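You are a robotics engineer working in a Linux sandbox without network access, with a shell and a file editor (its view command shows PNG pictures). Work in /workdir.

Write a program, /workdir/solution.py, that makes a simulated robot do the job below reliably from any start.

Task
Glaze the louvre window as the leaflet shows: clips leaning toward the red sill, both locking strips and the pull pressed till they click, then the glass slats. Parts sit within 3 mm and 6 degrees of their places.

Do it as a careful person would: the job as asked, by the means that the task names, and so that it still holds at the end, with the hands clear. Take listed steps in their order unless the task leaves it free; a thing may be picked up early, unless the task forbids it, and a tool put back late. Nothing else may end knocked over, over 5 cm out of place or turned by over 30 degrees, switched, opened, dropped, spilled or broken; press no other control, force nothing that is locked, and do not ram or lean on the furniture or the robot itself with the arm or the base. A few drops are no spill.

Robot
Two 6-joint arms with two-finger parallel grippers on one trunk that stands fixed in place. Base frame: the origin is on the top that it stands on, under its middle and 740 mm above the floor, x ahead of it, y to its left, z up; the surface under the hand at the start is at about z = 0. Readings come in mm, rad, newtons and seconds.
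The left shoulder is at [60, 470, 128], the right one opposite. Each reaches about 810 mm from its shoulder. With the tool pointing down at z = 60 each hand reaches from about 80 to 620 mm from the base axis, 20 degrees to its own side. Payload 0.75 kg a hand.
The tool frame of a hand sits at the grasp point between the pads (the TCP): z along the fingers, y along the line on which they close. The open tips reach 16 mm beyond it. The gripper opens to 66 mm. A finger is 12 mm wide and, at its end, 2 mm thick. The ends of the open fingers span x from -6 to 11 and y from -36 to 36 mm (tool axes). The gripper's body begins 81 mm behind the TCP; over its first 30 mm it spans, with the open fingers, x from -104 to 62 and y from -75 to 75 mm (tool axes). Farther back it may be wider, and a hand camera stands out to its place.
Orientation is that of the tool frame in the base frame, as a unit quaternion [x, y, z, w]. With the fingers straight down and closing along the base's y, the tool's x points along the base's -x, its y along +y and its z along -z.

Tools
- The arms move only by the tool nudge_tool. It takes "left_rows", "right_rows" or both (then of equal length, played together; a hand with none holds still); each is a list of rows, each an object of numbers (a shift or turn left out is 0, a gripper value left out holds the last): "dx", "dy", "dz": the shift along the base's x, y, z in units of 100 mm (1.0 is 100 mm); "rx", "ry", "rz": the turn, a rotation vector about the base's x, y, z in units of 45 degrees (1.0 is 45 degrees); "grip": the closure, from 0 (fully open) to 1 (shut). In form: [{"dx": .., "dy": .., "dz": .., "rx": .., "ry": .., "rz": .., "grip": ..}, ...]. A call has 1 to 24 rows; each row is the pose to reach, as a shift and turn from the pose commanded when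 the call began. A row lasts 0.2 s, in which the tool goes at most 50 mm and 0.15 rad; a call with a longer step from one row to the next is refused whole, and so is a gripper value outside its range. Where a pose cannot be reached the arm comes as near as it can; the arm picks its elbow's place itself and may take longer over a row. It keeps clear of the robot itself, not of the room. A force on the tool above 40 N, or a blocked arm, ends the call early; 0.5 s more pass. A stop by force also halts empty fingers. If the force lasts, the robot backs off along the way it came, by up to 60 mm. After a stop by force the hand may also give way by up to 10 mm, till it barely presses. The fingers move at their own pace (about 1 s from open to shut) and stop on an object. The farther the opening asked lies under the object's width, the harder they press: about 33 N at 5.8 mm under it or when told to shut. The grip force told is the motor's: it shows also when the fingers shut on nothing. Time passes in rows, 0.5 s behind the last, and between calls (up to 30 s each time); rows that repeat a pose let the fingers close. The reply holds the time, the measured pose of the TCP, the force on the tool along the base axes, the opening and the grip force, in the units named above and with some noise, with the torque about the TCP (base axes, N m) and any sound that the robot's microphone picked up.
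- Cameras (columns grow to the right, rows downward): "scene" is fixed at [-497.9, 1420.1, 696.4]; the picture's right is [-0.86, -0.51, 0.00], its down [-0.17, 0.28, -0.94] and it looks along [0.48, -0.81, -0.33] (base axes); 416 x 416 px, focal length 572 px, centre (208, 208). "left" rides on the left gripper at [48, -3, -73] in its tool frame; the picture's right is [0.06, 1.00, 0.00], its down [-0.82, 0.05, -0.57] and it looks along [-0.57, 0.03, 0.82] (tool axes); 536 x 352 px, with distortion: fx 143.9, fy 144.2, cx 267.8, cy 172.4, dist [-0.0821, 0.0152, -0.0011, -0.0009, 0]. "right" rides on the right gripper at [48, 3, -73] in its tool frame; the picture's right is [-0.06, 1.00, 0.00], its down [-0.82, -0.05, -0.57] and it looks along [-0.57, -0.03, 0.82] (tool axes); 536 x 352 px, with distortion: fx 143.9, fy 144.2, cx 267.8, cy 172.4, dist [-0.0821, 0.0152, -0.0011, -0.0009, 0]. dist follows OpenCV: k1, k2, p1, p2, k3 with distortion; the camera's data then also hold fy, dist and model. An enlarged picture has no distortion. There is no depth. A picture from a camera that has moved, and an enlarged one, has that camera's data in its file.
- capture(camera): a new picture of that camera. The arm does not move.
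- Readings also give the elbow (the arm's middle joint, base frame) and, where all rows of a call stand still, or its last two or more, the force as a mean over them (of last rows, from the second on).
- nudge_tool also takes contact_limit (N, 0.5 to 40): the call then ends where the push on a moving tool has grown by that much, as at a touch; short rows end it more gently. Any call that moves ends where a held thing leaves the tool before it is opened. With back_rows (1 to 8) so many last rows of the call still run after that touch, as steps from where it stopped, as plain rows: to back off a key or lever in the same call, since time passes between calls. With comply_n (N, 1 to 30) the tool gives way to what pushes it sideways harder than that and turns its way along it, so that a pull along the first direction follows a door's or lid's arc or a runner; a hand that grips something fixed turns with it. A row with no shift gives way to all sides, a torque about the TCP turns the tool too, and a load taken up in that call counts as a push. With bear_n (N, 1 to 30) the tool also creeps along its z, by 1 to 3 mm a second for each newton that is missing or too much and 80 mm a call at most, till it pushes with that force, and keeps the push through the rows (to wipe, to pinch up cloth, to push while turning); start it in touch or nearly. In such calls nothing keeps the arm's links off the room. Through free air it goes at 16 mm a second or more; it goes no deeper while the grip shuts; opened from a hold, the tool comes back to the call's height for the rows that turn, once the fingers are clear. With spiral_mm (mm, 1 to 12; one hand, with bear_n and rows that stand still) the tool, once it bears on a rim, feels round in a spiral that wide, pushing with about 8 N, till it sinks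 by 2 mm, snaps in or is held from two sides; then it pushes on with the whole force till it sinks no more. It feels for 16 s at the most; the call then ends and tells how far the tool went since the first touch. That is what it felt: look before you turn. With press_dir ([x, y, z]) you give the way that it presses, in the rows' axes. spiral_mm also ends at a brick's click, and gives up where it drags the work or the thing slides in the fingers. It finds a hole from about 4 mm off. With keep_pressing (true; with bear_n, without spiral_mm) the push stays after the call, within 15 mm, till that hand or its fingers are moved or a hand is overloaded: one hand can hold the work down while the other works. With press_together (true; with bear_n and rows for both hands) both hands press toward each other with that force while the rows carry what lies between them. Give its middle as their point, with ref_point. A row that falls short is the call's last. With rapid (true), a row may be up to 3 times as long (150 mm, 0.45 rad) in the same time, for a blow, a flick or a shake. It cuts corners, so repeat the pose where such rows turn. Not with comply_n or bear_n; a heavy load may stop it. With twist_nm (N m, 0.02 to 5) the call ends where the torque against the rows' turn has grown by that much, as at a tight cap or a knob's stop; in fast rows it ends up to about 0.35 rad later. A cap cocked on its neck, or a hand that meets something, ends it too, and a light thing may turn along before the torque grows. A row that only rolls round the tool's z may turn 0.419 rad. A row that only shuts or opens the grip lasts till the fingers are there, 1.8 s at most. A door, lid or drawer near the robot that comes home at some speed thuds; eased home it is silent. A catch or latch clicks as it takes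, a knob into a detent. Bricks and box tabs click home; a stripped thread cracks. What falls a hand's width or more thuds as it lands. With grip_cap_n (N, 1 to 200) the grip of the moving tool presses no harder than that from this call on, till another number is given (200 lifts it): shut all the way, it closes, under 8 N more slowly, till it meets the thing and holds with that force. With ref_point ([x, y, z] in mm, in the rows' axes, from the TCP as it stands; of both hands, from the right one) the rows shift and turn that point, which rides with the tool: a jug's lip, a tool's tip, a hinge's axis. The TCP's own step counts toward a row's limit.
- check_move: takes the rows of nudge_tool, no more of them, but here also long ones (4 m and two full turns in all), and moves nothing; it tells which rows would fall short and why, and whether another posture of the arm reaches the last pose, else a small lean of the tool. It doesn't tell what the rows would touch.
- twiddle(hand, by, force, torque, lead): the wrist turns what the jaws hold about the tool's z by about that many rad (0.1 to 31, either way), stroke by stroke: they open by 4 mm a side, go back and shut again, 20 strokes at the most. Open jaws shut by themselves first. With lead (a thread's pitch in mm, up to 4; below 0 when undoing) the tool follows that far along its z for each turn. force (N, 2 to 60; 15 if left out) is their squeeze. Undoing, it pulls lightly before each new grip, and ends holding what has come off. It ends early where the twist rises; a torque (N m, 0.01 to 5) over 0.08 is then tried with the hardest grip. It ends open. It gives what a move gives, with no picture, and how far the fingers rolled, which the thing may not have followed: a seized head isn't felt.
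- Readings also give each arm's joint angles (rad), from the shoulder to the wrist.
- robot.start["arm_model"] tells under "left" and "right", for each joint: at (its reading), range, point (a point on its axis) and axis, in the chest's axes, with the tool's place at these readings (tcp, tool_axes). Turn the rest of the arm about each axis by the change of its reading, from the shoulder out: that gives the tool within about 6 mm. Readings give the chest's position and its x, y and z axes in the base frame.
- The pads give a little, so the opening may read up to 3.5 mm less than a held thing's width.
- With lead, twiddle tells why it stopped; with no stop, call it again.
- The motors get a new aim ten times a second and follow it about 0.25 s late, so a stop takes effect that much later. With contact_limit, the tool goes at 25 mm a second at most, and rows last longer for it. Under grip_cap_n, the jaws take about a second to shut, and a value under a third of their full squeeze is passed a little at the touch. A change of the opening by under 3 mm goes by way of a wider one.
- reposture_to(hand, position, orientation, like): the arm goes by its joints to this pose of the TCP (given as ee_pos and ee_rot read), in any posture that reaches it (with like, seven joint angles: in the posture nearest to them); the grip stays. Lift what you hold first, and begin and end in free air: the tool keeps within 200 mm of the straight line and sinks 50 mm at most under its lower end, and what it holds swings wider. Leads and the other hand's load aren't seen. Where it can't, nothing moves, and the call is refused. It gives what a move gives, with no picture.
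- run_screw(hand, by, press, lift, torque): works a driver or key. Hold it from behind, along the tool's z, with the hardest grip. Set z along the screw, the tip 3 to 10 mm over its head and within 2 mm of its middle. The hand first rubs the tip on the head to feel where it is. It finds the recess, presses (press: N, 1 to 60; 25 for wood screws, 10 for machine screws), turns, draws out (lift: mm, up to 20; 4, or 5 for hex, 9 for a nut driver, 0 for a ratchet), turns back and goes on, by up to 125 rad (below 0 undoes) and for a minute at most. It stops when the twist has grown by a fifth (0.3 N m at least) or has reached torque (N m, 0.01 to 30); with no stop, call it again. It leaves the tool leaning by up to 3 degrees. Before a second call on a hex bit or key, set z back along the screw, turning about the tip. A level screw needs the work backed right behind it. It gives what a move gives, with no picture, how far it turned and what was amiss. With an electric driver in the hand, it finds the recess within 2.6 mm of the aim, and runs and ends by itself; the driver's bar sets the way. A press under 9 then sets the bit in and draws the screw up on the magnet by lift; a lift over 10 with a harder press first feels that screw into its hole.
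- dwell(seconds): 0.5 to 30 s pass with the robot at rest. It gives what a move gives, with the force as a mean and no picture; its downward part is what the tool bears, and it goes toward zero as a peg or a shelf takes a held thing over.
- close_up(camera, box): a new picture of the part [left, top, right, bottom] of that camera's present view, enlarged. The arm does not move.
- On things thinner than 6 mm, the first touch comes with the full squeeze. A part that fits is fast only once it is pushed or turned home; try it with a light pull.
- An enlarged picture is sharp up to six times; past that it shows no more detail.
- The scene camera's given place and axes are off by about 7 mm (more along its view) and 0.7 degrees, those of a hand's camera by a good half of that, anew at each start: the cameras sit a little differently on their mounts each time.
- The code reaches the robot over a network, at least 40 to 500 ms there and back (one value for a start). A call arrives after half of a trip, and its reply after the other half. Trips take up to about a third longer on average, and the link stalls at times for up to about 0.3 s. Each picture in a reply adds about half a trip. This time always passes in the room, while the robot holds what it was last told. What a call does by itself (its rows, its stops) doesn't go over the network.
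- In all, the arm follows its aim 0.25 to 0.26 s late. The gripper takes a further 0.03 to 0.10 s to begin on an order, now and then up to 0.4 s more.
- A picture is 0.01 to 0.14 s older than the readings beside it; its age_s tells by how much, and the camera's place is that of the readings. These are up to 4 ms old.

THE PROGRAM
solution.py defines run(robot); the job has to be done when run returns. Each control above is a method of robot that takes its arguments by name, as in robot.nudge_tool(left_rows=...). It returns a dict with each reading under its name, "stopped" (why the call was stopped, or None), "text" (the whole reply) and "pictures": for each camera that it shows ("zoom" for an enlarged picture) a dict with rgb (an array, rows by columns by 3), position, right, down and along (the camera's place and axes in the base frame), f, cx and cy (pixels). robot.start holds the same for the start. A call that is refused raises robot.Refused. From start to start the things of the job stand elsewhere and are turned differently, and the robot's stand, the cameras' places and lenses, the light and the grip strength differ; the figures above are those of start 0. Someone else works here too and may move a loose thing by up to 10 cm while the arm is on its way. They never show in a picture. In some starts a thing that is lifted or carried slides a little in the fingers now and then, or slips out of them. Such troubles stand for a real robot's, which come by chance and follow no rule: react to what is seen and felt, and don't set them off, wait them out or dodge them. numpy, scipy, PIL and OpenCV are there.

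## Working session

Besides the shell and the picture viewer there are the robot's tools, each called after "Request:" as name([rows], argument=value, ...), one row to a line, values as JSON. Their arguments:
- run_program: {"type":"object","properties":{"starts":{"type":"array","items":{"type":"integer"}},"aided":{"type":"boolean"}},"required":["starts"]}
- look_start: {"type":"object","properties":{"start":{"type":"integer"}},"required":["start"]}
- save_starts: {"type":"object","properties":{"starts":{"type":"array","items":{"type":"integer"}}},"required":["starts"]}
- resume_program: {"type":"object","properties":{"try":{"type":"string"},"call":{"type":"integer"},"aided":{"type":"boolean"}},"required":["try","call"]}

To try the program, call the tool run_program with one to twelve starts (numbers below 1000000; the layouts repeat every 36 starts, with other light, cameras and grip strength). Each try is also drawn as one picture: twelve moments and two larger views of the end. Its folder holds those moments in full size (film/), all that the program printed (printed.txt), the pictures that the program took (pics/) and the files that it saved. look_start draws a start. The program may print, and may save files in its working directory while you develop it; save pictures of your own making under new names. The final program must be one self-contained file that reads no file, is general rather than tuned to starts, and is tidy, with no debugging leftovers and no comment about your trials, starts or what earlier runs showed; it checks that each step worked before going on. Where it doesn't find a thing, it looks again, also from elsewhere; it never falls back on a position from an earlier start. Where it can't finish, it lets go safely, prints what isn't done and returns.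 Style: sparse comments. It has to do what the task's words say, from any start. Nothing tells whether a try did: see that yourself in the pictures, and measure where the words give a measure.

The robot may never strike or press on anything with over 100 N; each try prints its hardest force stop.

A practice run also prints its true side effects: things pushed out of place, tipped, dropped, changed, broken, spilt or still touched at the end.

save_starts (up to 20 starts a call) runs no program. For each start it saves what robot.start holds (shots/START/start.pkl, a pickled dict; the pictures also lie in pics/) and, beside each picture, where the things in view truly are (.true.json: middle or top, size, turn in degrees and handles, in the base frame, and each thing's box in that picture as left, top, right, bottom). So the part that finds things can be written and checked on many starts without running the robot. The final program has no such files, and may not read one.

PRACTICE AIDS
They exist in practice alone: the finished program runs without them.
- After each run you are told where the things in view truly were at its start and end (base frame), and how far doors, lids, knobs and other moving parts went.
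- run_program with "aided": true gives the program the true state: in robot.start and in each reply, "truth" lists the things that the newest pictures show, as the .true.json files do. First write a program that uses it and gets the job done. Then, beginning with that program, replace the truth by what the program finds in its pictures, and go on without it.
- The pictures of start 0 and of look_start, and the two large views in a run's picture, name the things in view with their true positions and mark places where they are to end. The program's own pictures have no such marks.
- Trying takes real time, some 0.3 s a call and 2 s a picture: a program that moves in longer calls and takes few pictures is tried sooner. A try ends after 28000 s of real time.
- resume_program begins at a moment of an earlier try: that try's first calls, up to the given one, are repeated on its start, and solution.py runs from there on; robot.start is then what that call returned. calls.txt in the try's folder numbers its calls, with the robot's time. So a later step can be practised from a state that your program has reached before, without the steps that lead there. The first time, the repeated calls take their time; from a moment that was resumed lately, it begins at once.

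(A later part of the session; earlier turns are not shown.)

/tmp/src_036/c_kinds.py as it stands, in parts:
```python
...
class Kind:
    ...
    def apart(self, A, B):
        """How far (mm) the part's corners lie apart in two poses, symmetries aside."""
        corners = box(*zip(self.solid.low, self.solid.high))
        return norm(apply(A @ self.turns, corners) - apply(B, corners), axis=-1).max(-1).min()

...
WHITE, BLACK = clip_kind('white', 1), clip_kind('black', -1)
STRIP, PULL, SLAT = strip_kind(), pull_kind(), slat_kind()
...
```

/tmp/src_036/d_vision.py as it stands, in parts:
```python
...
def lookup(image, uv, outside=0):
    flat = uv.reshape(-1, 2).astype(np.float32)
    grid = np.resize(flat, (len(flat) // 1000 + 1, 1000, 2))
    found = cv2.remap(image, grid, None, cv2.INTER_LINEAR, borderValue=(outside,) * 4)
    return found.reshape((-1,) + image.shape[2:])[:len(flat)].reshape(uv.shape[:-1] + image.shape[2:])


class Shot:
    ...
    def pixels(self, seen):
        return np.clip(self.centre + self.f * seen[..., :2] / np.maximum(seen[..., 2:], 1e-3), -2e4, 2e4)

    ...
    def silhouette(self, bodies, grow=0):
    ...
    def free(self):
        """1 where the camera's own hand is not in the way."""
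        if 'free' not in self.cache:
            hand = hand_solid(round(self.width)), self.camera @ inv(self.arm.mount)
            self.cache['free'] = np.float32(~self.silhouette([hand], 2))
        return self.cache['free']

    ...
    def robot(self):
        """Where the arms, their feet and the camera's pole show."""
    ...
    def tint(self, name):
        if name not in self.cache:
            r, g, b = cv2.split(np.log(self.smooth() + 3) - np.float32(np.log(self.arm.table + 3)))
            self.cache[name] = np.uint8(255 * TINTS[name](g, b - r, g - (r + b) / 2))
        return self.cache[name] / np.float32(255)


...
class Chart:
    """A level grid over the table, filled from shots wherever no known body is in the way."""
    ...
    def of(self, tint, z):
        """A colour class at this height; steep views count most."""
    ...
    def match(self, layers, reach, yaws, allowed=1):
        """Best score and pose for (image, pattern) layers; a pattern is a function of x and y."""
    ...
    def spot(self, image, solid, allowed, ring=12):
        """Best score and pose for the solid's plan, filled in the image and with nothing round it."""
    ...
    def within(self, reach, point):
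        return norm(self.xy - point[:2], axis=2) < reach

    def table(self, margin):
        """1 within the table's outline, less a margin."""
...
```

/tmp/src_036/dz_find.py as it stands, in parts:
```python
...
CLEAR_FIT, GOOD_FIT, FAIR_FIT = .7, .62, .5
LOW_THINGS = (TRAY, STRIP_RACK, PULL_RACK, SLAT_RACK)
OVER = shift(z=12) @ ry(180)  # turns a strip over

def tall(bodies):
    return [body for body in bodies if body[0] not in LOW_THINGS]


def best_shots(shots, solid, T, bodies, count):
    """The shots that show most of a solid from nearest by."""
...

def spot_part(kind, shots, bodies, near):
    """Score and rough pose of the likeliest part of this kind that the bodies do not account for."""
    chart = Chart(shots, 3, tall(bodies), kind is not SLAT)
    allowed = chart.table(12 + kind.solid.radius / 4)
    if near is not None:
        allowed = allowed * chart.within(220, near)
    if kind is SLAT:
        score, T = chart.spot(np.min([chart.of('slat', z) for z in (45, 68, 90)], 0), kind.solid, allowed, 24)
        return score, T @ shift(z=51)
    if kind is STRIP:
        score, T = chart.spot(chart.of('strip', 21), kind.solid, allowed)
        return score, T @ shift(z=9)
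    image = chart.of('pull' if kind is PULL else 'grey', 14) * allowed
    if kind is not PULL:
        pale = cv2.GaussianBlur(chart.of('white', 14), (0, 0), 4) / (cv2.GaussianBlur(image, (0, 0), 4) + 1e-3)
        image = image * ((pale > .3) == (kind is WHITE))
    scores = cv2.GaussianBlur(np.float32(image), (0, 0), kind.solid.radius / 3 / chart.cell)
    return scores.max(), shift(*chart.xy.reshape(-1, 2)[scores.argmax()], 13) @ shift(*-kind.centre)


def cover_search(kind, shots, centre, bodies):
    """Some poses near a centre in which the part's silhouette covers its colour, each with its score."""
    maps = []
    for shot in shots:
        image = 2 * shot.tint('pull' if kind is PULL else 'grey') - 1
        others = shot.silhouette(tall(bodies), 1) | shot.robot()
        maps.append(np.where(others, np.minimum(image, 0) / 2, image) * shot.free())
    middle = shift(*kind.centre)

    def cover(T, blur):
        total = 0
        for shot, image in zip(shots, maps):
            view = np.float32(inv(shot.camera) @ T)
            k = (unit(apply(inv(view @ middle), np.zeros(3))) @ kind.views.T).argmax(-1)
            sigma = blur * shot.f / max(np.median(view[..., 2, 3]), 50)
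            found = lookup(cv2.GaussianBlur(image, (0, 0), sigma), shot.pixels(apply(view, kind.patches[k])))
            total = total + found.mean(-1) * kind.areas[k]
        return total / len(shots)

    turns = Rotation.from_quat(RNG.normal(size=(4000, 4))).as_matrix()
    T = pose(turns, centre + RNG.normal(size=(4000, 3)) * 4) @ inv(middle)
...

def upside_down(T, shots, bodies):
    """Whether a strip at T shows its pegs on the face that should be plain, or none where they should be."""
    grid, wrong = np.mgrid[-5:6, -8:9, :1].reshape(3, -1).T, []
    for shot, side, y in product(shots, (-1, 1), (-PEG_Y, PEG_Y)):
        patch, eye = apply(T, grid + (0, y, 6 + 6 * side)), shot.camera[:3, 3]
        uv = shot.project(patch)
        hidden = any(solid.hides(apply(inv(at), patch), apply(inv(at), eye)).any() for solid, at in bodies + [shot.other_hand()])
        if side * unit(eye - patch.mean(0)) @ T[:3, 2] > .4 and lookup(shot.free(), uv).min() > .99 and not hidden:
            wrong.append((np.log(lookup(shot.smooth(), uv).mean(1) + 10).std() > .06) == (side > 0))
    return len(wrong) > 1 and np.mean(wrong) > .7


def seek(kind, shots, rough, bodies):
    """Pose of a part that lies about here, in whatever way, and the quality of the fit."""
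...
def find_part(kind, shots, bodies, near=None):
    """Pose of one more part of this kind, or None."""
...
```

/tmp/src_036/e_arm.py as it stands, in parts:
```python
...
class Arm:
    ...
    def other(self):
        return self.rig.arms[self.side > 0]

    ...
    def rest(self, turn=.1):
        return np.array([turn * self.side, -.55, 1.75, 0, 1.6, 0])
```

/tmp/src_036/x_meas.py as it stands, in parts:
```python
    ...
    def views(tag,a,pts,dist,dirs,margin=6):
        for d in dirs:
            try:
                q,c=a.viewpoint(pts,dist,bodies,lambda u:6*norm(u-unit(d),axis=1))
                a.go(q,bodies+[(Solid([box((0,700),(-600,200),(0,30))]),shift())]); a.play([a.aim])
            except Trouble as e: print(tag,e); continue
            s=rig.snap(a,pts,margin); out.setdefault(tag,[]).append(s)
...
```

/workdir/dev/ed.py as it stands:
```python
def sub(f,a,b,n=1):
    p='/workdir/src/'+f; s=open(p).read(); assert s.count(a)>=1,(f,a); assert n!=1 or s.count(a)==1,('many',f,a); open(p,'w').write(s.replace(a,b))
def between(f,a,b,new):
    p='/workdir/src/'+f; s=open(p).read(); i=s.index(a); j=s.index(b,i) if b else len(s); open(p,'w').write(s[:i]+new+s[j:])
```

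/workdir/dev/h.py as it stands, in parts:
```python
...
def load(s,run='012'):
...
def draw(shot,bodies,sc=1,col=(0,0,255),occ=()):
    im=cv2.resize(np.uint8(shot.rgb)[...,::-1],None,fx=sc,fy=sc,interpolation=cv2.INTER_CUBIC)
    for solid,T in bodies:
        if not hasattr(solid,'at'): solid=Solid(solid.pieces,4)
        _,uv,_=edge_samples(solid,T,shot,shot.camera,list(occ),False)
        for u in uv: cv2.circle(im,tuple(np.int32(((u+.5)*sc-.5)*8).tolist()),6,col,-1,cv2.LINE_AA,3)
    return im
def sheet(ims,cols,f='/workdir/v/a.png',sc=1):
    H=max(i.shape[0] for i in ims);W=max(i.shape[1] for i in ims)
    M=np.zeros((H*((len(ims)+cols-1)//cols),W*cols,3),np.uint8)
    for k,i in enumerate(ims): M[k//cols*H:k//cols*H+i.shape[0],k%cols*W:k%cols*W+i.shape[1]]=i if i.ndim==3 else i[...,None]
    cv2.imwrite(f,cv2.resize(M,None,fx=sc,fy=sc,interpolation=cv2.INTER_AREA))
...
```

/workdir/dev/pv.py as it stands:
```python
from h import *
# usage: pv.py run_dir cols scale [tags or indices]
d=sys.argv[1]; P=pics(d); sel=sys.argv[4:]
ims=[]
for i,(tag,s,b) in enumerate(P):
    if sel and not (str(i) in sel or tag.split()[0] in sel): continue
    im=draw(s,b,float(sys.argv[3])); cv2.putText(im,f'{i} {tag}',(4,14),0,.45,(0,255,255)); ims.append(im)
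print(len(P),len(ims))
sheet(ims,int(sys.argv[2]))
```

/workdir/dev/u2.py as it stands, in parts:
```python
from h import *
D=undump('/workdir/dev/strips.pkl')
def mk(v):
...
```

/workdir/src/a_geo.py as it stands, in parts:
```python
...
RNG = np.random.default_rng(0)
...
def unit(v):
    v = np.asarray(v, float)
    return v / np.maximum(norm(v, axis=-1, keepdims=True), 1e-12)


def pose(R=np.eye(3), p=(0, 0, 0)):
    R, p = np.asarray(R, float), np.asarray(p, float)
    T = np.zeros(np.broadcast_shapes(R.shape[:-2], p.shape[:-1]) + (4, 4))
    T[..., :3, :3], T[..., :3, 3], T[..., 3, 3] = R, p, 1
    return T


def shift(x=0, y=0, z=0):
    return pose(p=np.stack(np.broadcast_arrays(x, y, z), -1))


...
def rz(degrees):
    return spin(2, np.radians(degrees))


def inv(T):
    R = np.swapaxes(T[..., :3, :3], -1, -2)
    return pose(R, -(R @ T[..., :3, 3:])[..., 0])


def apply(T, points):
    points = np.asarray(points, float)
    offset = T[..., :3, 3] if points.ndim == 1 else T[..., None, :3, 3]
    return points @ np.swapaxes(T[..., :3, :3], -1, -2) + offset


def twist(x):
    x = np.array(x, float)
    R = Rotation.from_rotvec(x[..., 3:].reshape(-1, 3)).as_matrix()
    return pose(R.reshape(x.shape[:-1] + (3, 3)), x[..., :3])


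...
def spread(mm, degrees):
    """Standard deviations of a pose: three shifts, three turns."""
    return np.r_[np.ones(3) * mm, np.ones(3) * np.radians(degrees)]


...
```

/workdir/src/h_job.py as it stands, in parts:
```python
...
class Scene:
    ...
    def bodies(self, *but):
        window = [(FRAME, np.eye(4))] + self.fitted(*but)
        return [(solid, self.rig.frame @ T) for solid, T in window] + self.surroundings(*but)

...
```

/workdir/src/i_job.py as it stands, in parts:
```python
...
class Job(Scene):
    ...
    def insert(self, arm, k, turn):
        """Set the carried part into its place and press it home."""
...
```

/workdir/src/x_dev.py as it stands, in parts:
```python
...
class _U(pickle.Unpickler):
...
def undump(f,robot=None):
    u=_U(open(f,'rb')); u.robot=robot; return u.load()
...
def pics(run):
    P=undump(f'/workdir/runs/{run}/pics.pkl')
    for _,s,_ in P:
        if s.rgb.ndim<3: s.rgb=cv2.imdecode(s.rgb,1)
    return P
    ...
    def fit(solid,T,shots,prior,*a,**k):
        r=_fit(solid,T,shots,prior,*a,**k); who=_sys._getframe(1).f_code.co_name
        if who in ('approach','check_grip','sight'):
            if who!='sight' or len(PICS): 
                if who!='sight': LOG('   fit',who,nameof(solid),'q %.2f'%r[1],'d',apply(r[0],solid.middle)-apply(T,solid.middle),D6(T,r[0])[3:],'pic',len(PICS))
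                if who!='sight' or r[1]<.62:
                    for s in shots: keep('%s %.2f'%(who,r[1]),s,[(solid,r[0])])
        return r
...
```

```bash
cd /workdir; cat dev/u6.py | head -40; cat dev/h.py; L=runs/036_start187/log.txt; a=$(grep -n '> hand_over #319' $L | cut -d: -f1); sed -n "$((a-12)),$((a+32))p" $L | cut -c1-150; echo; L=runs/036_start170/log.txt; a=$(grep -n 'reach too far' $L | cut -d: -f1); sed -n "$((a-36)),$((a+6))p" $L | cut -c1-150
```

```text
from h import *
import re
out=[]
for f in sorted(glob.glob('/workdir/runs/0[23][0-9]_*/log.txt')):
    if int(f.split('/')[-2][:3])<27: continue
    L=open(f).read().split('\n'); P=None
    for i,l in enumerate(L):
        if re.match(r'> insert .* [67]$',l):
            j=next((k for k in range(i+1,len(L)) if L[k].startswith(('>','!!'))),len(L)-1)
            seg=L[i:j+1]; fits=[x for x in seg if 'fit check_grip' in x and float(x.split()[4])>.62]
            if not fits: continue
            P=P or undump(f.replace('log.txt','pics.pkl'))
            n=int(fits[0].split()[-1]); T=P[n][2][0][1]; s=P[n+1][1]
            tool=s.camera@inv(s.arm.mount)
            z=apply(inv(T)@tool,box((-1.5,8.4),(-10.5,10.5),(16,)))[:,2].min()
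            ups=sum(' insert w' in x for x in seg)
            out.append((round(z,1),f.split('/')[-2],len(fits),ups,any('snap' in x for x in seg),seg[-1][:28]))
for o in sorted(out): print(*o)
import sys,glob,pickle,time,json
src=''.join(open(f).read() for f in sorted(glob.glob('/workdir/src/[a-w]*_*.py'))+['/workdir/src/x_dev.py'])
open('/tmp/core.py','w').write(src); sys.path.insert(0,'/tmp')
from core import *
import core
np.set_printoptions(precision=2,suppress=True,linewidth=190)
S12=[0,1,5,6,8,15,18,19,21,27,29,34]
def things(s):
    T={}
    for c in ['scene','left','right']:
        for t in json.load(open(f'/workdir/shots/{s}/pics/000_{c}.true.json'))['things']: T[(t['name'],tuple(t['centre']))]=t
    return list(T.values())
def load(s,run='012'):
    log,st,sp=pickle.load(open(f'/workdir/runs/{run}_start{s}/log.pkl','rb'))
    class Rb: start=dict(st,pictures=sp)
    rig=Rig(Rb); shots=[]
    for n,r,aim,p in log:
        rig.reading=r
        for a in rig.arms: a.update()
        shots.append(rig.shot(rig.arms[n=='right'],p))
    return rig,shots
def draw(shot,bodies,sc=1,col=(0,0,255),occ=()):
    im=cv2.resize(np.uint8(shot.rgb)[...,::-1],None,fx=sc,fy=sc,interpolation=cv2.INTER_CUBIC)
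    for solid,T in bodies:
        if not hasattr(solid,'at'): solid=Solid(solid.pieces,4)
        _,uv,_=edge_samples(solid,T,shot,shot.camera,list(occ),False)
        for u in uv: cv2.circle(im,tuple(np.int32(((u+.5)*sc-.5)*8).tolist()),6,col,-1,cv2.LINE_AA,3)
    return im
def sheet(ims,cols,f='/workdir/v/a.png',sc=1):
    H=max(i.shape[0] for i in ims);W=max(i.shape[1] for i in ims)
    M=np.zeros((H*((len(ims)+cols-1)//cols),W*cols,3),np.uint8)
    for k,i in enumerate(ims): M[k//cols*H:k//cols*H+i.shape[0],k%cols*W:k%cols*W+i.shape[1]]=i if i.ndim==3 else i[...,None]
    cv2.imwrite(f,cv2.resize(M,None,fx=sc,fy=sc,interpolation=cv2.INTER_AREA))
def yaw(T): return np.degrees(np.arctan2(T[1,0],T[0,0]))
class Fake(Shot):
    def __init__(s,v):
        rgb,f,centre,camera,name,q,mount,table=v
        class A: pass
        s.arm=A(); s.arm.mount=mount; s.arm.table=table; s.arm.name=name
        s.rgb,s.f,s.centre,s.camera,s.q,s.width=rgb,f,centre,camera,q,66
        s.size=np.array(rgb.shape[1::-1]); s.cache={}
    def other_hand(s): return hand_solid(66),shift(z=-3000)
def meas(s):
    out,frame=pickle.load(open(f'/workdir/runs/013_start{s}/log.pkl','rb'))
    return {k:[Fake(v) for v in vs] for k,vs in out.items()},frame
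import os
for f in glob.glob('/workdir/v/[ab].png'): os.remove(f)
> locate #306 t606 cpu70 ('strip', [252.0, -278.0, 16.0])
   seek strip 0.94 [ 250.4 -280.4   15.3] tilt 2 low 0.5 pic 81
   plan 8.3 right [-0.  6.  8.] [ 0.    0.64 -0.77] 21 34
   #313 r approach w33.8 z55.4 miss [-0.7  1.  -0.5] [-0.   0.3  0.3] F [10.  6. -3.]
   fit approach strip q 0.86 d [-2.42 -0.14 -0.38] [-0.83  0.95  0.35] pic 83
   #315 r grasp w33.8 z38.6 miss [-0.5  0.6 -0.4] [-0.   0.2  0. ] F [ 9.  4. -4.]
   #316 r settle w33.8 z32.0 miss [-0.6  0.6  0.2] [-0.   0.3 -0. ] F [ 1. -0.  3.]
   #317 r grasp w33.8 z19.8 miss [0.1 0.6 0. ] [-0.   0.3  0. ] F [ 2. -1.  4.]
   width 20.2 of 21.0
   #319 r back_off w20.2 z68.8 miss [-0.5 -0.3 -1. ] [-0.  -0.2  0.1] F [-0.  1. -7.]
> bring #319 t630 cpu72
   bring right [ inf 7.77]
> hand_over #319 t630 cpu72 right
   #324 l approach w34.3 z208.3 miss [-0.1 -0.3 -0.4] [0.  0.  0.1] F [ 4. -6.  0.]
   fit approach strip q 0.90 d [ 0.63 -0.88 -6.1 ] [-1.19 -2.78 -0.48] pic 85
   #326 l grasp w34.3 z153.8 miss [1.5 0.8 0.6] [ 0.  0. -0.] F [-2. -2.  4.]
   #327 l settle w34.3 z148.2 miss [ 1.2 -1.3  2.4] [0.5 0.2 0. ] F [-1.  6.  2.]
   #328 l settle w34.3 z144.8 miss [-0.7  0.6 -1. ] [-0.2  0.1 -0.2] F [ 2. -2.  2.]
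   #329 l grasp w34.3 z134.3 miss [-0.3 -0.3  1. ] [ 0.2  0.  -0.2] F [-3.  7. -0.]
   width 20.0 of 21.0
   #332 r back_off w28.1 z164.1 miss [0.6 0.9 0.2] [ 0.1 -0.1  0. ] F [ 1. 11. -2.]
   bring left [1.5]
> insert #334 t663 cpu73 left 6
   sight left True 0.73 [ 2.1   0.86  0.02  0.49 -0.1   0.06]
   #338 l insert w20.0 z67.0 miss [0.6 0.3 0.2] [-0.1 -0.   0.1] F [ 1. -1.  4.]
> watch #338 t675 cpu73 right ('strip', [399.0, 135.0, 119.0])
   sight left True 0.63 [-0.75  0.17 -1.13  0.05 -0.09  0.07]
   sight right True 0.86 [ 1.18 -0.14 -0.79 -0.05  0.06  0.14]
   fit check_grip strip q 0.84 d [2.08 0.13 5.28] [ 0.69  1.95 -0.1 ] pic 87
   tips [[0.5, 1.7, 22.7], [1.1, 1.6, 20.1]]
!!  the fingers reach too far round the strip
> recover #341 t679 cpu74
   #343 l back_off w20.0 z128.6 miss [ 0.9 -0.7 -0.2] [ 0.3  0.1 -0.2] F [-0. -2. -7.]
   examine 0.93 [-0.25 -3.73  2.02  0.21 -0.79 -0.06] pic 89
> bring #346 t689 cpu75
   bring left [11.37   inf  9.98]
> lay_down #346 t689 cpu75 left
   #350 l lay_down w20.0 z18.9 miss [0.8 0.6 0.1] [-0.2  0.1 -0. ] F [2. 0. 3.]
   #352 l back_off w28.1 z49.4 miss [-0.1 -0.   0.3] [ 0.1 -0.1 -0.2] F [-14.  -4.  -1.]
!!  the strip was not held so that it could go in
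> recover #352 t708 cpu76
> pick #353 t710 cpu76
> locate #353 t710 cpu77 ('strip', [437.0, 499.0, 15.0])
   seek strip 0.60 [433.  501.8   8.7] tilt 175 low -2.8 pic 91
   seek strip 0.58 [487.6 484.3  27. ] tilt 28 low 16.9 pic 93

> inspect #226 t436 cpu59 ('black clip', [244.0, 25.0, 22.0])
   sight left True 0.83 [-0.53  0.58 -0.2   0.14  0.24 -0.07]
   sight right True 0.86 [ 0.09 -0.29  0.32  0.03 -0.06 -0.1 ]
END 5 0.88 off 0.4 apart 0.8 turned 0.6 [ 0.66  0.1   0.01  0.13 -0.58  0.13] 0 pic 52
== mark k6 call 228
> fill #228 t436 cpu59 6
> pick #228 t436 cpu59
> locate #228 t436 cpu60 ('strip', [362.0, -163.0, 15.0])
   seek strip 0.89 [ 358.2 -163.2   13.6] tilt 2 low 3.0 pic 54
   plan 7.6 right [0. 8. 8.] [-0.   -0.64 -0.77] 21 34
   #236 r approach w33.9 z50.7 miss [-0.  -0.4 -0.9] [-0.1  0.1 -0.1] F [-2. -8.  0.]
   fit approach strip q 0.86 d [-1.    0.12  6.66] [-0.4   1.46 -0.5 ] pic 56
   #238 r grasp w33.9 z41.9 miss [0.6 0.  0.1] [ 0.  -0.  -0.3] F [-4. -6.  2.]
   #239 r settle w33.9 z34.3 miss [ 0.4  0.7 -0.6] [ 0.1  0.1 -0. ] F [-4. -6.  3.]
   #240 r grasp w33.9 z23.2 miss [ 0.1  0.6 -0.3] [ 0.   0.2 -0. ] F [-4. -6.  4.]
   width 20.2 of 21.0
   #242 r back_off w20.2 z73.6 miss [0.3 0.1 0.7] [-0.2 -0.2  0.1] F [-0. -1. -7.]
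> bring #242 t465 cpu62
   bring right [ inf 7.52]
> hand_over #242 t465 cpu62 right
   #246 l approach w33.9 z181.6 miss [ 0.7 -0.2 -0.3] [ 0.1  0.1 -0.1] F [  8. -13.   3.]
   fit approach strip q 0.90 d [ 4.64  6.73 -4.11] [ 0.47 -1.05  0.2 ] pic 58
   #248 l grasp w33.9 z158.1 miss [0.8 0.1 0.2] [-0.  -0.1  0. ] F [ 0. -2.  4.]
   #249 l settle w33.9 z148.9 miss [ 0.5 -0.2 -0.5] [-0.2 -0.2 -0. ] F [ 1. -1.  4.]
   #250 l grasp w33.9 z135.9 miss [0.8 0.9 0.5] [ 0.1 -0.  -0.1] F [ 1. -2.  4.]
   width 20.2 of 21.0
   #253 r back_off w28.2 z159.0 miss [ 0.2 -0.4 -0.2] [ 0.1 -0.2 -0.3] F [ 1.  9. -2.]
   bring left [2.98]
> insert #254 t488 cpu63 left 6
   sight left True 0.82 [ 1.44  0.59  0.68 -0.05  0.11 -0.03]
   #257 l insert w20.2 z65.2 miss [ 0.1  0.5 -0.8] [-0.1  0.1 -0.2] F [ 4. -2.  3.]
> watch #257 t494 cpu63 right ('strip', [513.0, 82.0, 121.0])
   sight left True 0.64 [ 0.33 -0.13 -0.62  0.06  0.05  0.05]
   sight right True 0.82 [-0.04  0.66  0.6  -0.11  0.47  0.17]
   fit check_grip strip q 0.80 d [-0.91 -2.58  4.79] [ 0.22 -1.38 -0.39] pic 60
   tips [[0.8, 1.7, 19.4], [1.6, 1.7, 19.6]]
!!  the fingers reach too far round the strip
> recover #261 t500 cpu63
   #263 l back_off w19.8 z127.7 miss [-0.5  0.2 -0.3] [-0.1 -0.  -0.1] F [ 1. -1. -6.]
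   examine 0.90 [-0.81  2.96  0.89 -0.5  -1.43  0.11] pic 62
> bring #266 t510 cpu65
   bring left [  inf   inf 10.76]
> lay_down #266 t510 cpu65 left
```

```bash
cd /workdir; python3 dev/pv.py 036_start170 2 1 129 130 133 134; ls runs/036_start170/pics | wc -l; ls runs/036_start170/pics | tail -4; python3 - <<'EOF'
import re,glob,numpy as np
out=[]
for f in sorted(glob.glob('/workdir/runs/03[46]_*/log.txt')+glob.glob('/workdir/runs/027_*/log.txt')):
    L=open(f).read().split('\n')
    for i,l in enumerate(L):
        if re.match(r'> insert .* [67]$',l):
            prev=[x for x in L[:i] if x.startswith(('> hand_over','> pick','> recover'))][-1].split()[1]
            for x in L[i:i+14]:
                m=re.match(r'\s+fit check_grip (.*) q ([\d.]+) d \[(.*?)\] \[(.*?)\]',x)
                if m and float(m[2])>.62:
                    out.append((prev,round(float(m[3].split()[2]),1))); break
for p in ('pick','hand_over'): print(p,sorted(z for q,z in out if q==p))
EOF
```

```text
135 4
658
996_zoom.json
996_zoom.png
998_zoom.json
998_zoom.png
pick [-5.8, -3.2, -3.0, -3.0, -2.7, -2.6, -2.6, -2.5, -2.5, -2.4, -2.3, -2.0, -2.0, -1.9, -1.6, -1.3, -1.3, -1.3, -1.2, -1.0, -0.8, -0.8, -0.5, -0.4, -0.2, -0.1, 0.6, 0.9, 1.1, 2.5, 2.6, 4.1, 5.2]
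hand_over [-1.5, -1.2, -0.9, -0.5, -0.3, 0.6, 0.9, 1.2, 1.4, 1.5, 1.6, 1.7, 1.8, 2.1, 2.2, 2.3, 2.4, 2.4, 2.5, 2.8, 3.0, 3.0, 3.2, 3.4, 3.8, 4.1, 4.4, 4.8, 4.8, 5.3, 5.3]
```

View /workdir/v/a.png

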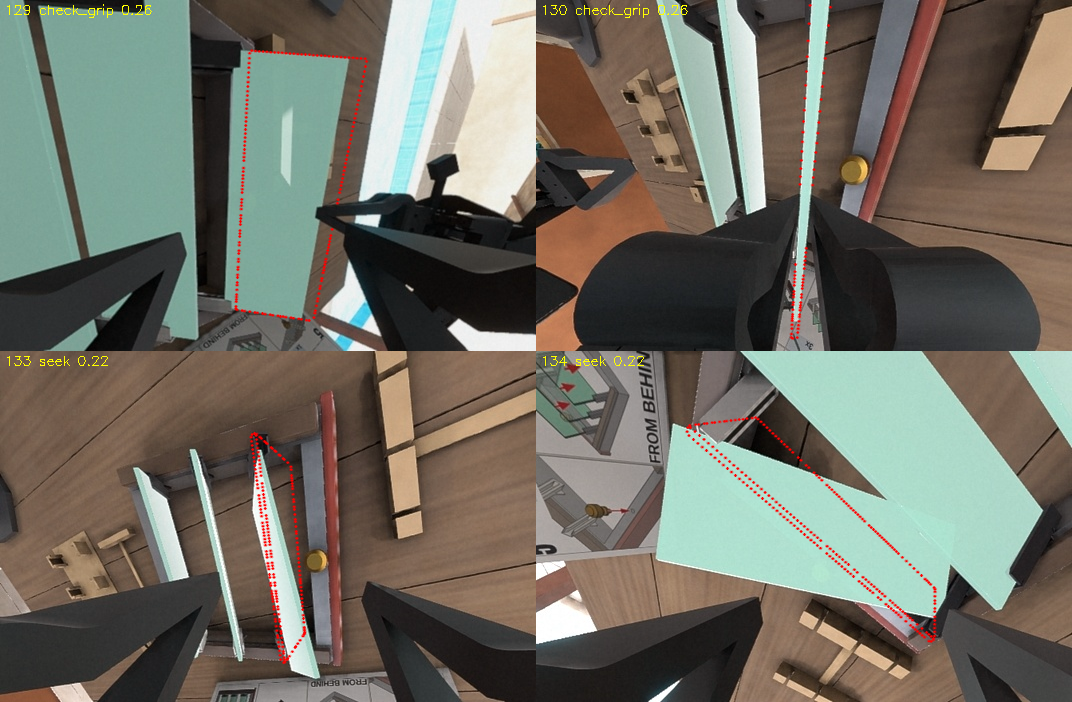

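```bash
cd /workdir; grep -h 'find slat' runs/03[46]_*/log.txt | awk '$4>0.62{print $3}' | sort -n | tr '\n' ' '; echo; grep -h 'find slat' runs/03[46]_*/log.txt runs/027*/log.txt| awk '$4<=0.62' | grep -v ' 77[0-9]\.' | head -30; sed -n 570,602p runs/036_start170/calls.txt | cut -c1-100; python3 - <<'EOF'
import cv2,glob,numpy as np
fs=sorted(glob.glob('/workdir/runs/036_start170/pics/*_zoom.png'),key=lambda f:int(f.split('/')[-1].split('_')[0]))
print(len(fs),[f.split('/')[-1] for f in fs[-14:]])
ims=[cv2.resize(cv2.imread(f),(357,234)) for f in fs[-12:]]
cv2.imwrite('/workdir/v/a.png',np.vstack([np.hstack(ims[i:i+4]) for i in (0,4,8)]))
EOF
```

```text
0.48 0.80 0.83 0.84 0.85 0.85 0.85 0.86 0.86 0.86 0.86 0.86 0.86 0.87 0.87 0.87 0.87 0.87 0.87 0.87 0.88 0.88 0.88 0.89 0.89 0.89 0.89 0.89 0.89 0.89 0.90 0.90 0.90 0.90 0.90 0.90 0.91 0.91 0.91 0.91 0.91 0.91 0.91 0.91 0.91 0.91 0.92 0.92 0.92 0.92 0.92 0.92 0.93 0.93 0.94 0.95 
   find slat 0.47 0.52 [198. 406.  51.]
   find slat 0.29 0.32 [-60. 224.  52.]
   find slat 0.23 0.14 [714. -70.  51.]
   find slat 0.24 0.16 [ 712. -159.   50.]
   find slat 0.18 0.50 [392. 192.  50.]
   find slat 0.41 0.24 [418. 164.  51.]
   find slat 0.62 0.15 [417. 190.  52.]
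   find slat 0.16 0.29 [452. 239.  49.]
   find slat 0.63 0.24 [770. 530.  51.]
   find slat 0.49 0.29 [406. 177.  51.]
   find slat 0.74 0.22 [773. 542.  52.]
   find slat 0.47 0.17 [382. 185.  52.]
   find slat 0.64 0.32 [774. 479.  51.]
   find slat 0.50 0.23 [389. 182.  51.]
   find slat 0.73 0.32 [774. 489.  50.]
   find slat 0.50 0.23 [396. 184.  51.]
   find slat 0.72 0.34 [773. 491.  51.]
   find slat 0.49 0.27 [385. 186.  51.]
   find slat 0.67 0.32 [774. 490.  51.]
   find slat 0.44 0.24 [386. 183.  51.]
   find slat 0.75 0.30 [775. 480.  51.]
   find slat 0.52 0.28 [433. 176.  50.]
   find slat 0.72 0.39 [774. 511.  51.]
   find slat 0.49 0.25 [391. 182.  51.]
   find slat 0.76 0.36 [774. 452.  52.]
   find slat 0.49 0.21 [396. 182.  51.]
   find slat 0.67 0.29 [774. 488.  51.]
   find slat 0.50 0.21 [392. 183.  51.]
   find slat 0.73 0.31 [773. 499.  50.]
   find slat 0.51 0.22 [396. 183.  50.]
570 1129.1 s close_up
571 1134.0 s nudge_tool
572 1136.2 s nudge_tool
573 1136.4 s close_up
574 1145.2 s dwell
575 1147.3 s nudge_tool
576 1152.3 s nudge_tool
577 1154.6 s nudge_tool
578 1154.7 s close_up
579 1157.1 s nudge_tool
580 1157.2 s close_up
581 1160.1 s nudge_tool
582 1160.3 s close_up
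583 1163.0 s nudge_tool
584 1163.2 s close_up
585 1166.3 s nudge_tool
586 1166.4 s close_up
587 1171.4 s nudge_tool
588 1173.6 s nudge_tool
589 1173.8 s close_up
590 1177.9 s nudge_tool
591 1178.0 s close_up
592 1180.6 s nudge_tool
593 1180.7 s close_up
594 1183.7 s nudge_tool
595 1183.8 s close_up
596 1186.5 s nudge_tool
597 1186.7 s close_up
598 1189.9 s nudge_tool
599 1190.0 s close_up
600 1195.0 s nudge_tool
601 1197.2 s nudge_tool
602 1197.3 s close_up
326 ['981_zoom.png', '984_zoom.png', '990_zoom.png', '992_zoom.png', '994_zoom.png', '996_zoom.png', '998_zoom.png', '1001_zoom.png', '1003_zoom.png', '1005_zoom.png', '1007_zoom.png', '1009_zoom.png', '1011_zoom.png', '1014_zoom.png']
```

View /workdir/v/a.png

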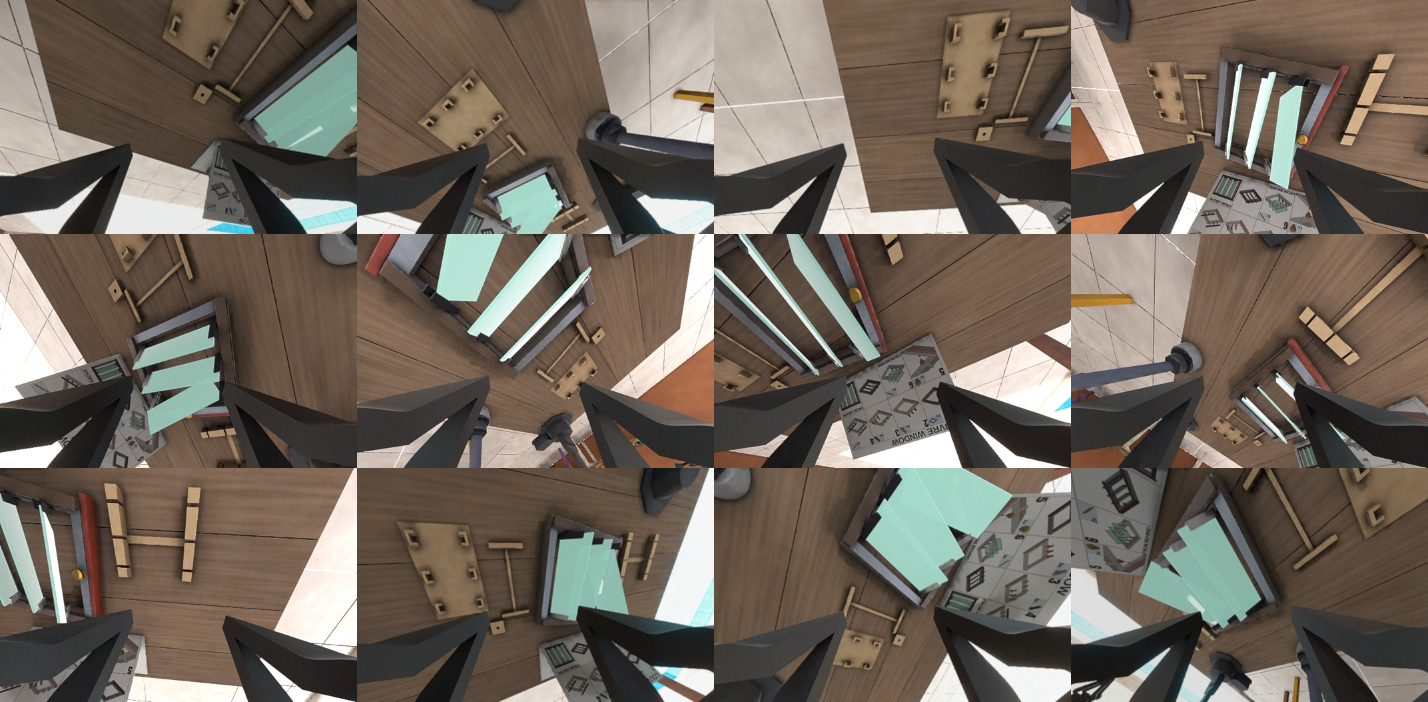

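```bash
cd /workdir; cat runs/036_start170/pics/998_zoom.json; cat > /tmp/e.py <<'EOF'
import sys; sys.path.insert(0,'/workdir/dev')
from ed import *
between('dz_find.py','def spot_part(','def upside_down(','''def spot_part(kind, shots, bodies, near):
    """Score and rough pose of the likeliest part of this kind that the bodies do not account for."""
    chart = Chart(shots, 3, tall(bodies), kind is not SLAT)
    allowed = chart.table(12 + kind.solid.radius / 4) * (chart.xy[..., 0] < REACH)
    if near is not None:
        allowed = allowed * chart.within(220, near)
    if kind is STRIP:
        score, T = chart.spot(chart.of('strip', 21), kind.solid, allowed)
        return score, T @ shift(z=9)
    if kind is SLAT:
        score, T = chart.spot(np.min([chart.of('slat', z) for z in (45, 68, 90)], 0), kind.solid, allowed, 24)
        if score > .45:  # it stands on edge
            return score, T @ shift(z=51)
    height = 50 if kind is SLAT else 14
    image = chart.of(COLOURS[kind], height) * allowed
    if kind in (WHITE, BLACK):
        pale = cv2.GaussianBlur(chart.of('white', 14), (0, 0), 4) / (cv2.GaussianBlur(image, (0, 0), 4) + 1e-3)
        image = image * ((pale > .3) == (kind is WHITE))
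    scores = cv2.GaussianBlur(np.float32(image), (0, 0), kind.solid.radius / 3 / chart.cell)
    return scores.max(), shift(*chart.xy.reshape(-1, 2)[scores.argmax()], height - 1) @ shift(*-kind.centre)


def cover_search(kind, shots, centre, bodies):
    """Some poses near a centre in which the part's silhouette covers its colour, each with its score."""
    maps = []
    for shot in shots:
        image = 2 * shot.tint(COLOURS[kind]) - 1
        others = shot.silhouette(tall(bodies), 1) | shot.robot()
        maps.append(np.where(others, np.minimum(image, 0) / 2, image) * shot.free())
    middle, size = shift(*kind.centre), 4 if kind.long else 1

    def cover(T, blur):
        total = 0
        for shot, image in zip(shots, maps):
            view = np.float32(inv(shot.camera) @ T)
            k = (unit(apply(inv(view @ middle), np.zeros(3))) @ kind.views.T).argmax(-1)
            sigma = blur * size * shot.f / max(np.median(view[..., 2, 3]), 50)
            found = lookup(cv2.GaussianBlur(image, (0, 0), sigma), shot.pixels(apply(view, kind.patches[k])))
            total = total + found.mean(-1) * kind.areas[k]
        return total / len(shots)

    turns = Rotation.from_quat(RNG.normal(size=(4000, 4))).as_matrix()
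    T = pose(turns, centre + RNG.normal(size=(4000, 3)) * 4 * size) @ inv(middle)
    T = T[np.argsort(-cover(T, 3))[:60]]
    for scale in np.geomspace(1, .15, 12):
        steps = RNG.normal(size=(len(T), 16, 6)) * spread(4 * size, 9) * scale * RNG.random((len(T), 16, 1))
        steps[:, 0] = 0
        tries = T[:, None] @ middle @ twist(steps) @ inv(middle)
        scores = cover(tries, .5 + 2 * scale)
        T, scores = tries[np.arange(len(T)), scores.argmax(1)], scores.max(1)
    chosen = []
    for k in np.argsort(-scores):
        if len(chosen) < 5 and scores[k] > scores.max() - .25 and all(kind.apart(T[k], other) > 9 * size for other, _ in chosen):
            chosen.append((T[k], scores[k]))
    return chosen


''')
sub('dz_find.py','''OVER = shift''','''COLOURS = {WHITE: 'grey', BLACK: 'grey', PULL: 'pull', SLAT: 'slat'}
REACH = 700  # farthest x at which a part is looked for
OVER = shift''')
sub('dz_find.py','''    if kind is SLAT:
        guesses, doubt = [(rough, 0)], spread((6, 3, 2), (1.5, .7, 2))
    elif kind is STRIP:''','''    if kind is SLAT:
        T, quality, _ = fit(kind.solid, rough, shots, spread((6, 3, 2), (1.5, .7, 2)), loose=spread(1.2, .25), bodies=bodies)
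        if quality > CLEAR_FIT:
            return T, quality
        guesses, doubt = [(T, .5)] + cover_search(kind, shots, rough[:3, 3], bodies), spread((6, 4, 4), (5, 2.5, 2.5))
    elif kind is STRIP:''')
EOF
python3 /tmp/e.py; cat > dev/w1.py <<'EOF'
from h import *
run='/workdir/runs/036_start170/'
job,_=undump(run+'k11.pkl'); rig=job.rig
job.parts=[p for p in job.parts if p.place is not None]
core.LOG=lambda *a: print(*a)
ids=sorted(int(f.split('/')[-1].split('_')[0]) for f in glob.glob(run+'pics/*_zoom.png'))
def shot(i):
    p=json.load(open(run+'pics/%03d_zoom.json'%i)); p['rgb']=cv2.imread(run+'pics/%03d_zoom.png'%i)[...,::-1]
    arm=rig.arms[p.get('camera',p.get('of'))=='right'] if ('camera' in p or 'of' in p) else None
    return p
P=pics('036_start170'); two=[P[133][1],P[134][1]]
truth=np.array([399,185,77])
for s in two: s.cache={}
for k in range(4):
    t=time.time(); T,q=seek(SLAT,two,shift(392+10*k,192,50)@rz(10*k),job.bodies()); print('%.2f'%q,T[:3,3]-truth,T[:3,0],'%.1fs'%(time.time()-t))
ims=[draw(s,[(SLAT.solid,T)]) for s in two]
def mk(i,n):
    p=shot(i); arm=rig.arms[n]; arm.other.q=arm.other.rest(); rig.reading[arm.name+'_gripper_width']=66
    s=rig.shot(arm,p); arm.camera_offsets.pop(); return s
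for r in range(4):
    grp=ids[len(ids)-12*(r+1):][:12]
    shots=[mk(i,n) for i,n in zip(grp,[1,1,1,0,0,0,0,0,0,1,1,1])]
    T=find_part(SLAT,shots,job.bodies()); print(None if T is None else T[:3,3]-truth)
    if T is not None and r==0: ims+=[draw(s,[(SLAT.solid,T)]) for s in shots[3:5]]
sheet(ims,2)
EOF
cd dev; OMP_NUM_THREADS=1 python3 w1.py
```

```text
{"position": [200.7, 84.9, 402.1], "right": [-0.7862, 0.4612, -0.4114], "down": [0.2645, 0.8528, 0.4504], "along": [0.5585, 0.2453, -0.7924], "f": 193.4, "cx": 266.3, "cy": 256.3, "age_s": 0.121}0.99 [1.81 1.39 1.95] [0.92 0.11 0.37] 0.8s
0.39 [  6.16  -3.28 -10.6 ] [0.98 0.06 0.21] 1.2s
0.99 [1.81 1.31 1.94] [0.92 0.11 0.37] 0.8s
0.98 [2.57 1.17 1.43] [0.92 0.11 0.38] 0.9s
   find slat 0.45 0.26 [384. 179.  53.]
   find slat 0.19 0.34 [352. 171.  41.]
None
   find slat 0.51 0.44 [383. 180.  57.]
None
   find slat 0.47 0.41 [382. 180.  57.]
None
   find slat 0.51 0.89 [402. 186.  80.]
[3.42 0.96 3.42]
```

```bash
cd /workdir/dev; cat >> w1.py <<'EOF'
Tt,q=max((seek(SLAT,two,shift(392,192,50),job.bodies()) for _ in range(3)),key=lambda r:r[1])
ims=[]
for r in range(4):
    grp=ids[len(ids)-12*(r+1):][:12]
    shots=[mk(i,n) for i,n in zip(grp,[1,1,1,0,0,0,0,0,0,1,1,1])]
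    _,rough=spot_part(SLAT,shots,job.bodies(),None)
    b=best_shots(shots,SLAT.solid,rough,job.bodies(),3)
    res=cover_search(SLAT,b,rough[:3,3],job.bodies())
    print([('%.2f'%s,round(SLAT.apart(T,Tt))) for T,s in res], 'truthfit %.2f'%fit(SLAT.solid,Tt,b,spread(4,2),loose=spread(1.2,.25),bodies=job.bodies())[1])
    if r<2:
        ims+=[draw(s,[(SLAT.solid,res[0][0])]) for s in b]; ims+=[np.uint8(s.tint('slat')*255*(1-.5*s.silhouette(tall(job.bodies()),1))) for s in b]
sheet(ims,3,sc=.75)
EOF
OMP_NUM_THREADS=1 python3 w1.py | tail -4
```

```text
[('0.74', 96), ('0.73', 71), ('0.72', 105), ('0.70', 56), ('0.68', 60)] truthfit 0.79
[('0.69', 38), ('0.67', 68), ('0.65', 80), ('0.63', 72), ('0.62', 56)] truthfit 0.85
[('0.64', 43), ('0.62', 81), ('0.60', 83), ('0.60', 32), ('0.59', 128)] truthfit 0.85
[('0.60', 77), ('0.57', 72), ('0.57', 61), ('0.56', 41), ('0.55', 65)] truthfit 0.88
```

View /workdir/v/a.png

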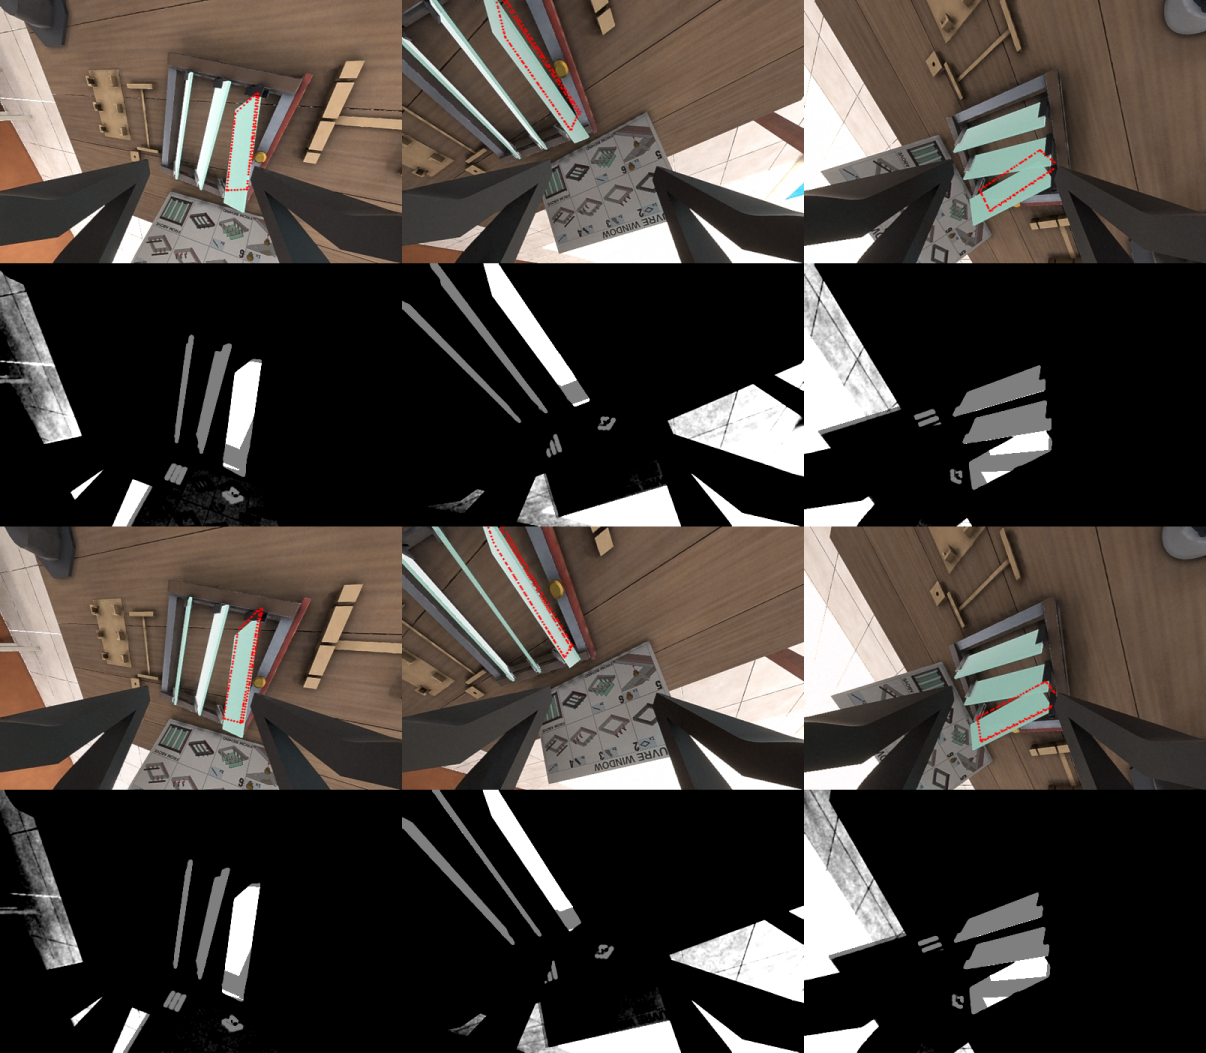

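```bash
cd /workdir/dev; cat > /tmp/e.py <<'EOF'
import sys; sys.path.insert(0,'/workdir/dev')
from ed import *
sub('dz_find.py','''    maps = []
    for shot in shots:
        image = 2 * shot.tint(COLOURS[kind]) - 1
        others = shot.silhouette(tall(bodies), 1) | shot.robot()''','''    maps, alike = [], [body for body in tall(bodies) if kind is not SLAT or body[0] is SLAT.solid]
    for shot in shots:
        image = 2 * shot.tint(COLOURS[kind]) - 1
        others = shot.silhouette(alike, 1) | shot.robot()''')
sub('dz_find.py','sigma = blur * size * shot.f','sigma = blur * shot.f')
sub('dz_find.py','-cover(T, 3))','-cover(T, 3 * size))')
sub('dz_find.py','np.geomspace(1, .15, 12):','np.geomspace(1, .15, 8 + 4 * size):')
sub('dz_find.py','cover(tries, .5 + 2 * scale)','cover(tries, .5 + 2 * scale * size)')
EOF
python3 /tmp/e.py; OMP_NUM_THREADS=1 python3 w1.py
```

```text
0.97 [1.54 1.36 2.49] [0.92 0.11 0.37] 1.2s
0.98 [1.56 1.48 2.42] [0.92 0.11 0.38] 1.0s
0.97 [1.52 1.47 2.53] [0.92 0.11 0.38] 1.0s
0.98 [1.5  1.43 2.4 ] [0.92 0.11 0.38] 1.0s
   find slat 0.45 0.76 [402. 188.  81.]
[2.58 3.03 3.82]
   find slat 0.51 0.87 [401. 186.  81.]
[2.11 1.47 4.15]
   find slat 0.47 0.85 [402. 186.  79.]
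[2.87 1.12 2.47]
   find slat 0.51 0.88 [401. 186.  81.]
[2.17 1.41 4.19]
[('1.16', 18), ('1.12', 61), ('1.08', 35), ('1.00', 56), ('0.97', 57)] truthfit 0.78
[('1.07', 27), ('1.04', 34), ('0.96', 68), ('0.95', 51), ('0.93', 68)] truthfit 0.85
[('1.05', 32), ('1.05', 17), ('0.96', 64), ('0.94', 65), ('0.86', 60)] truthfit 0.85
[('1.05', 20), ('0.97', 56), ('0.92', 40), ('0.89', 55), ('0.88', 52)] truthfit 0.88
```

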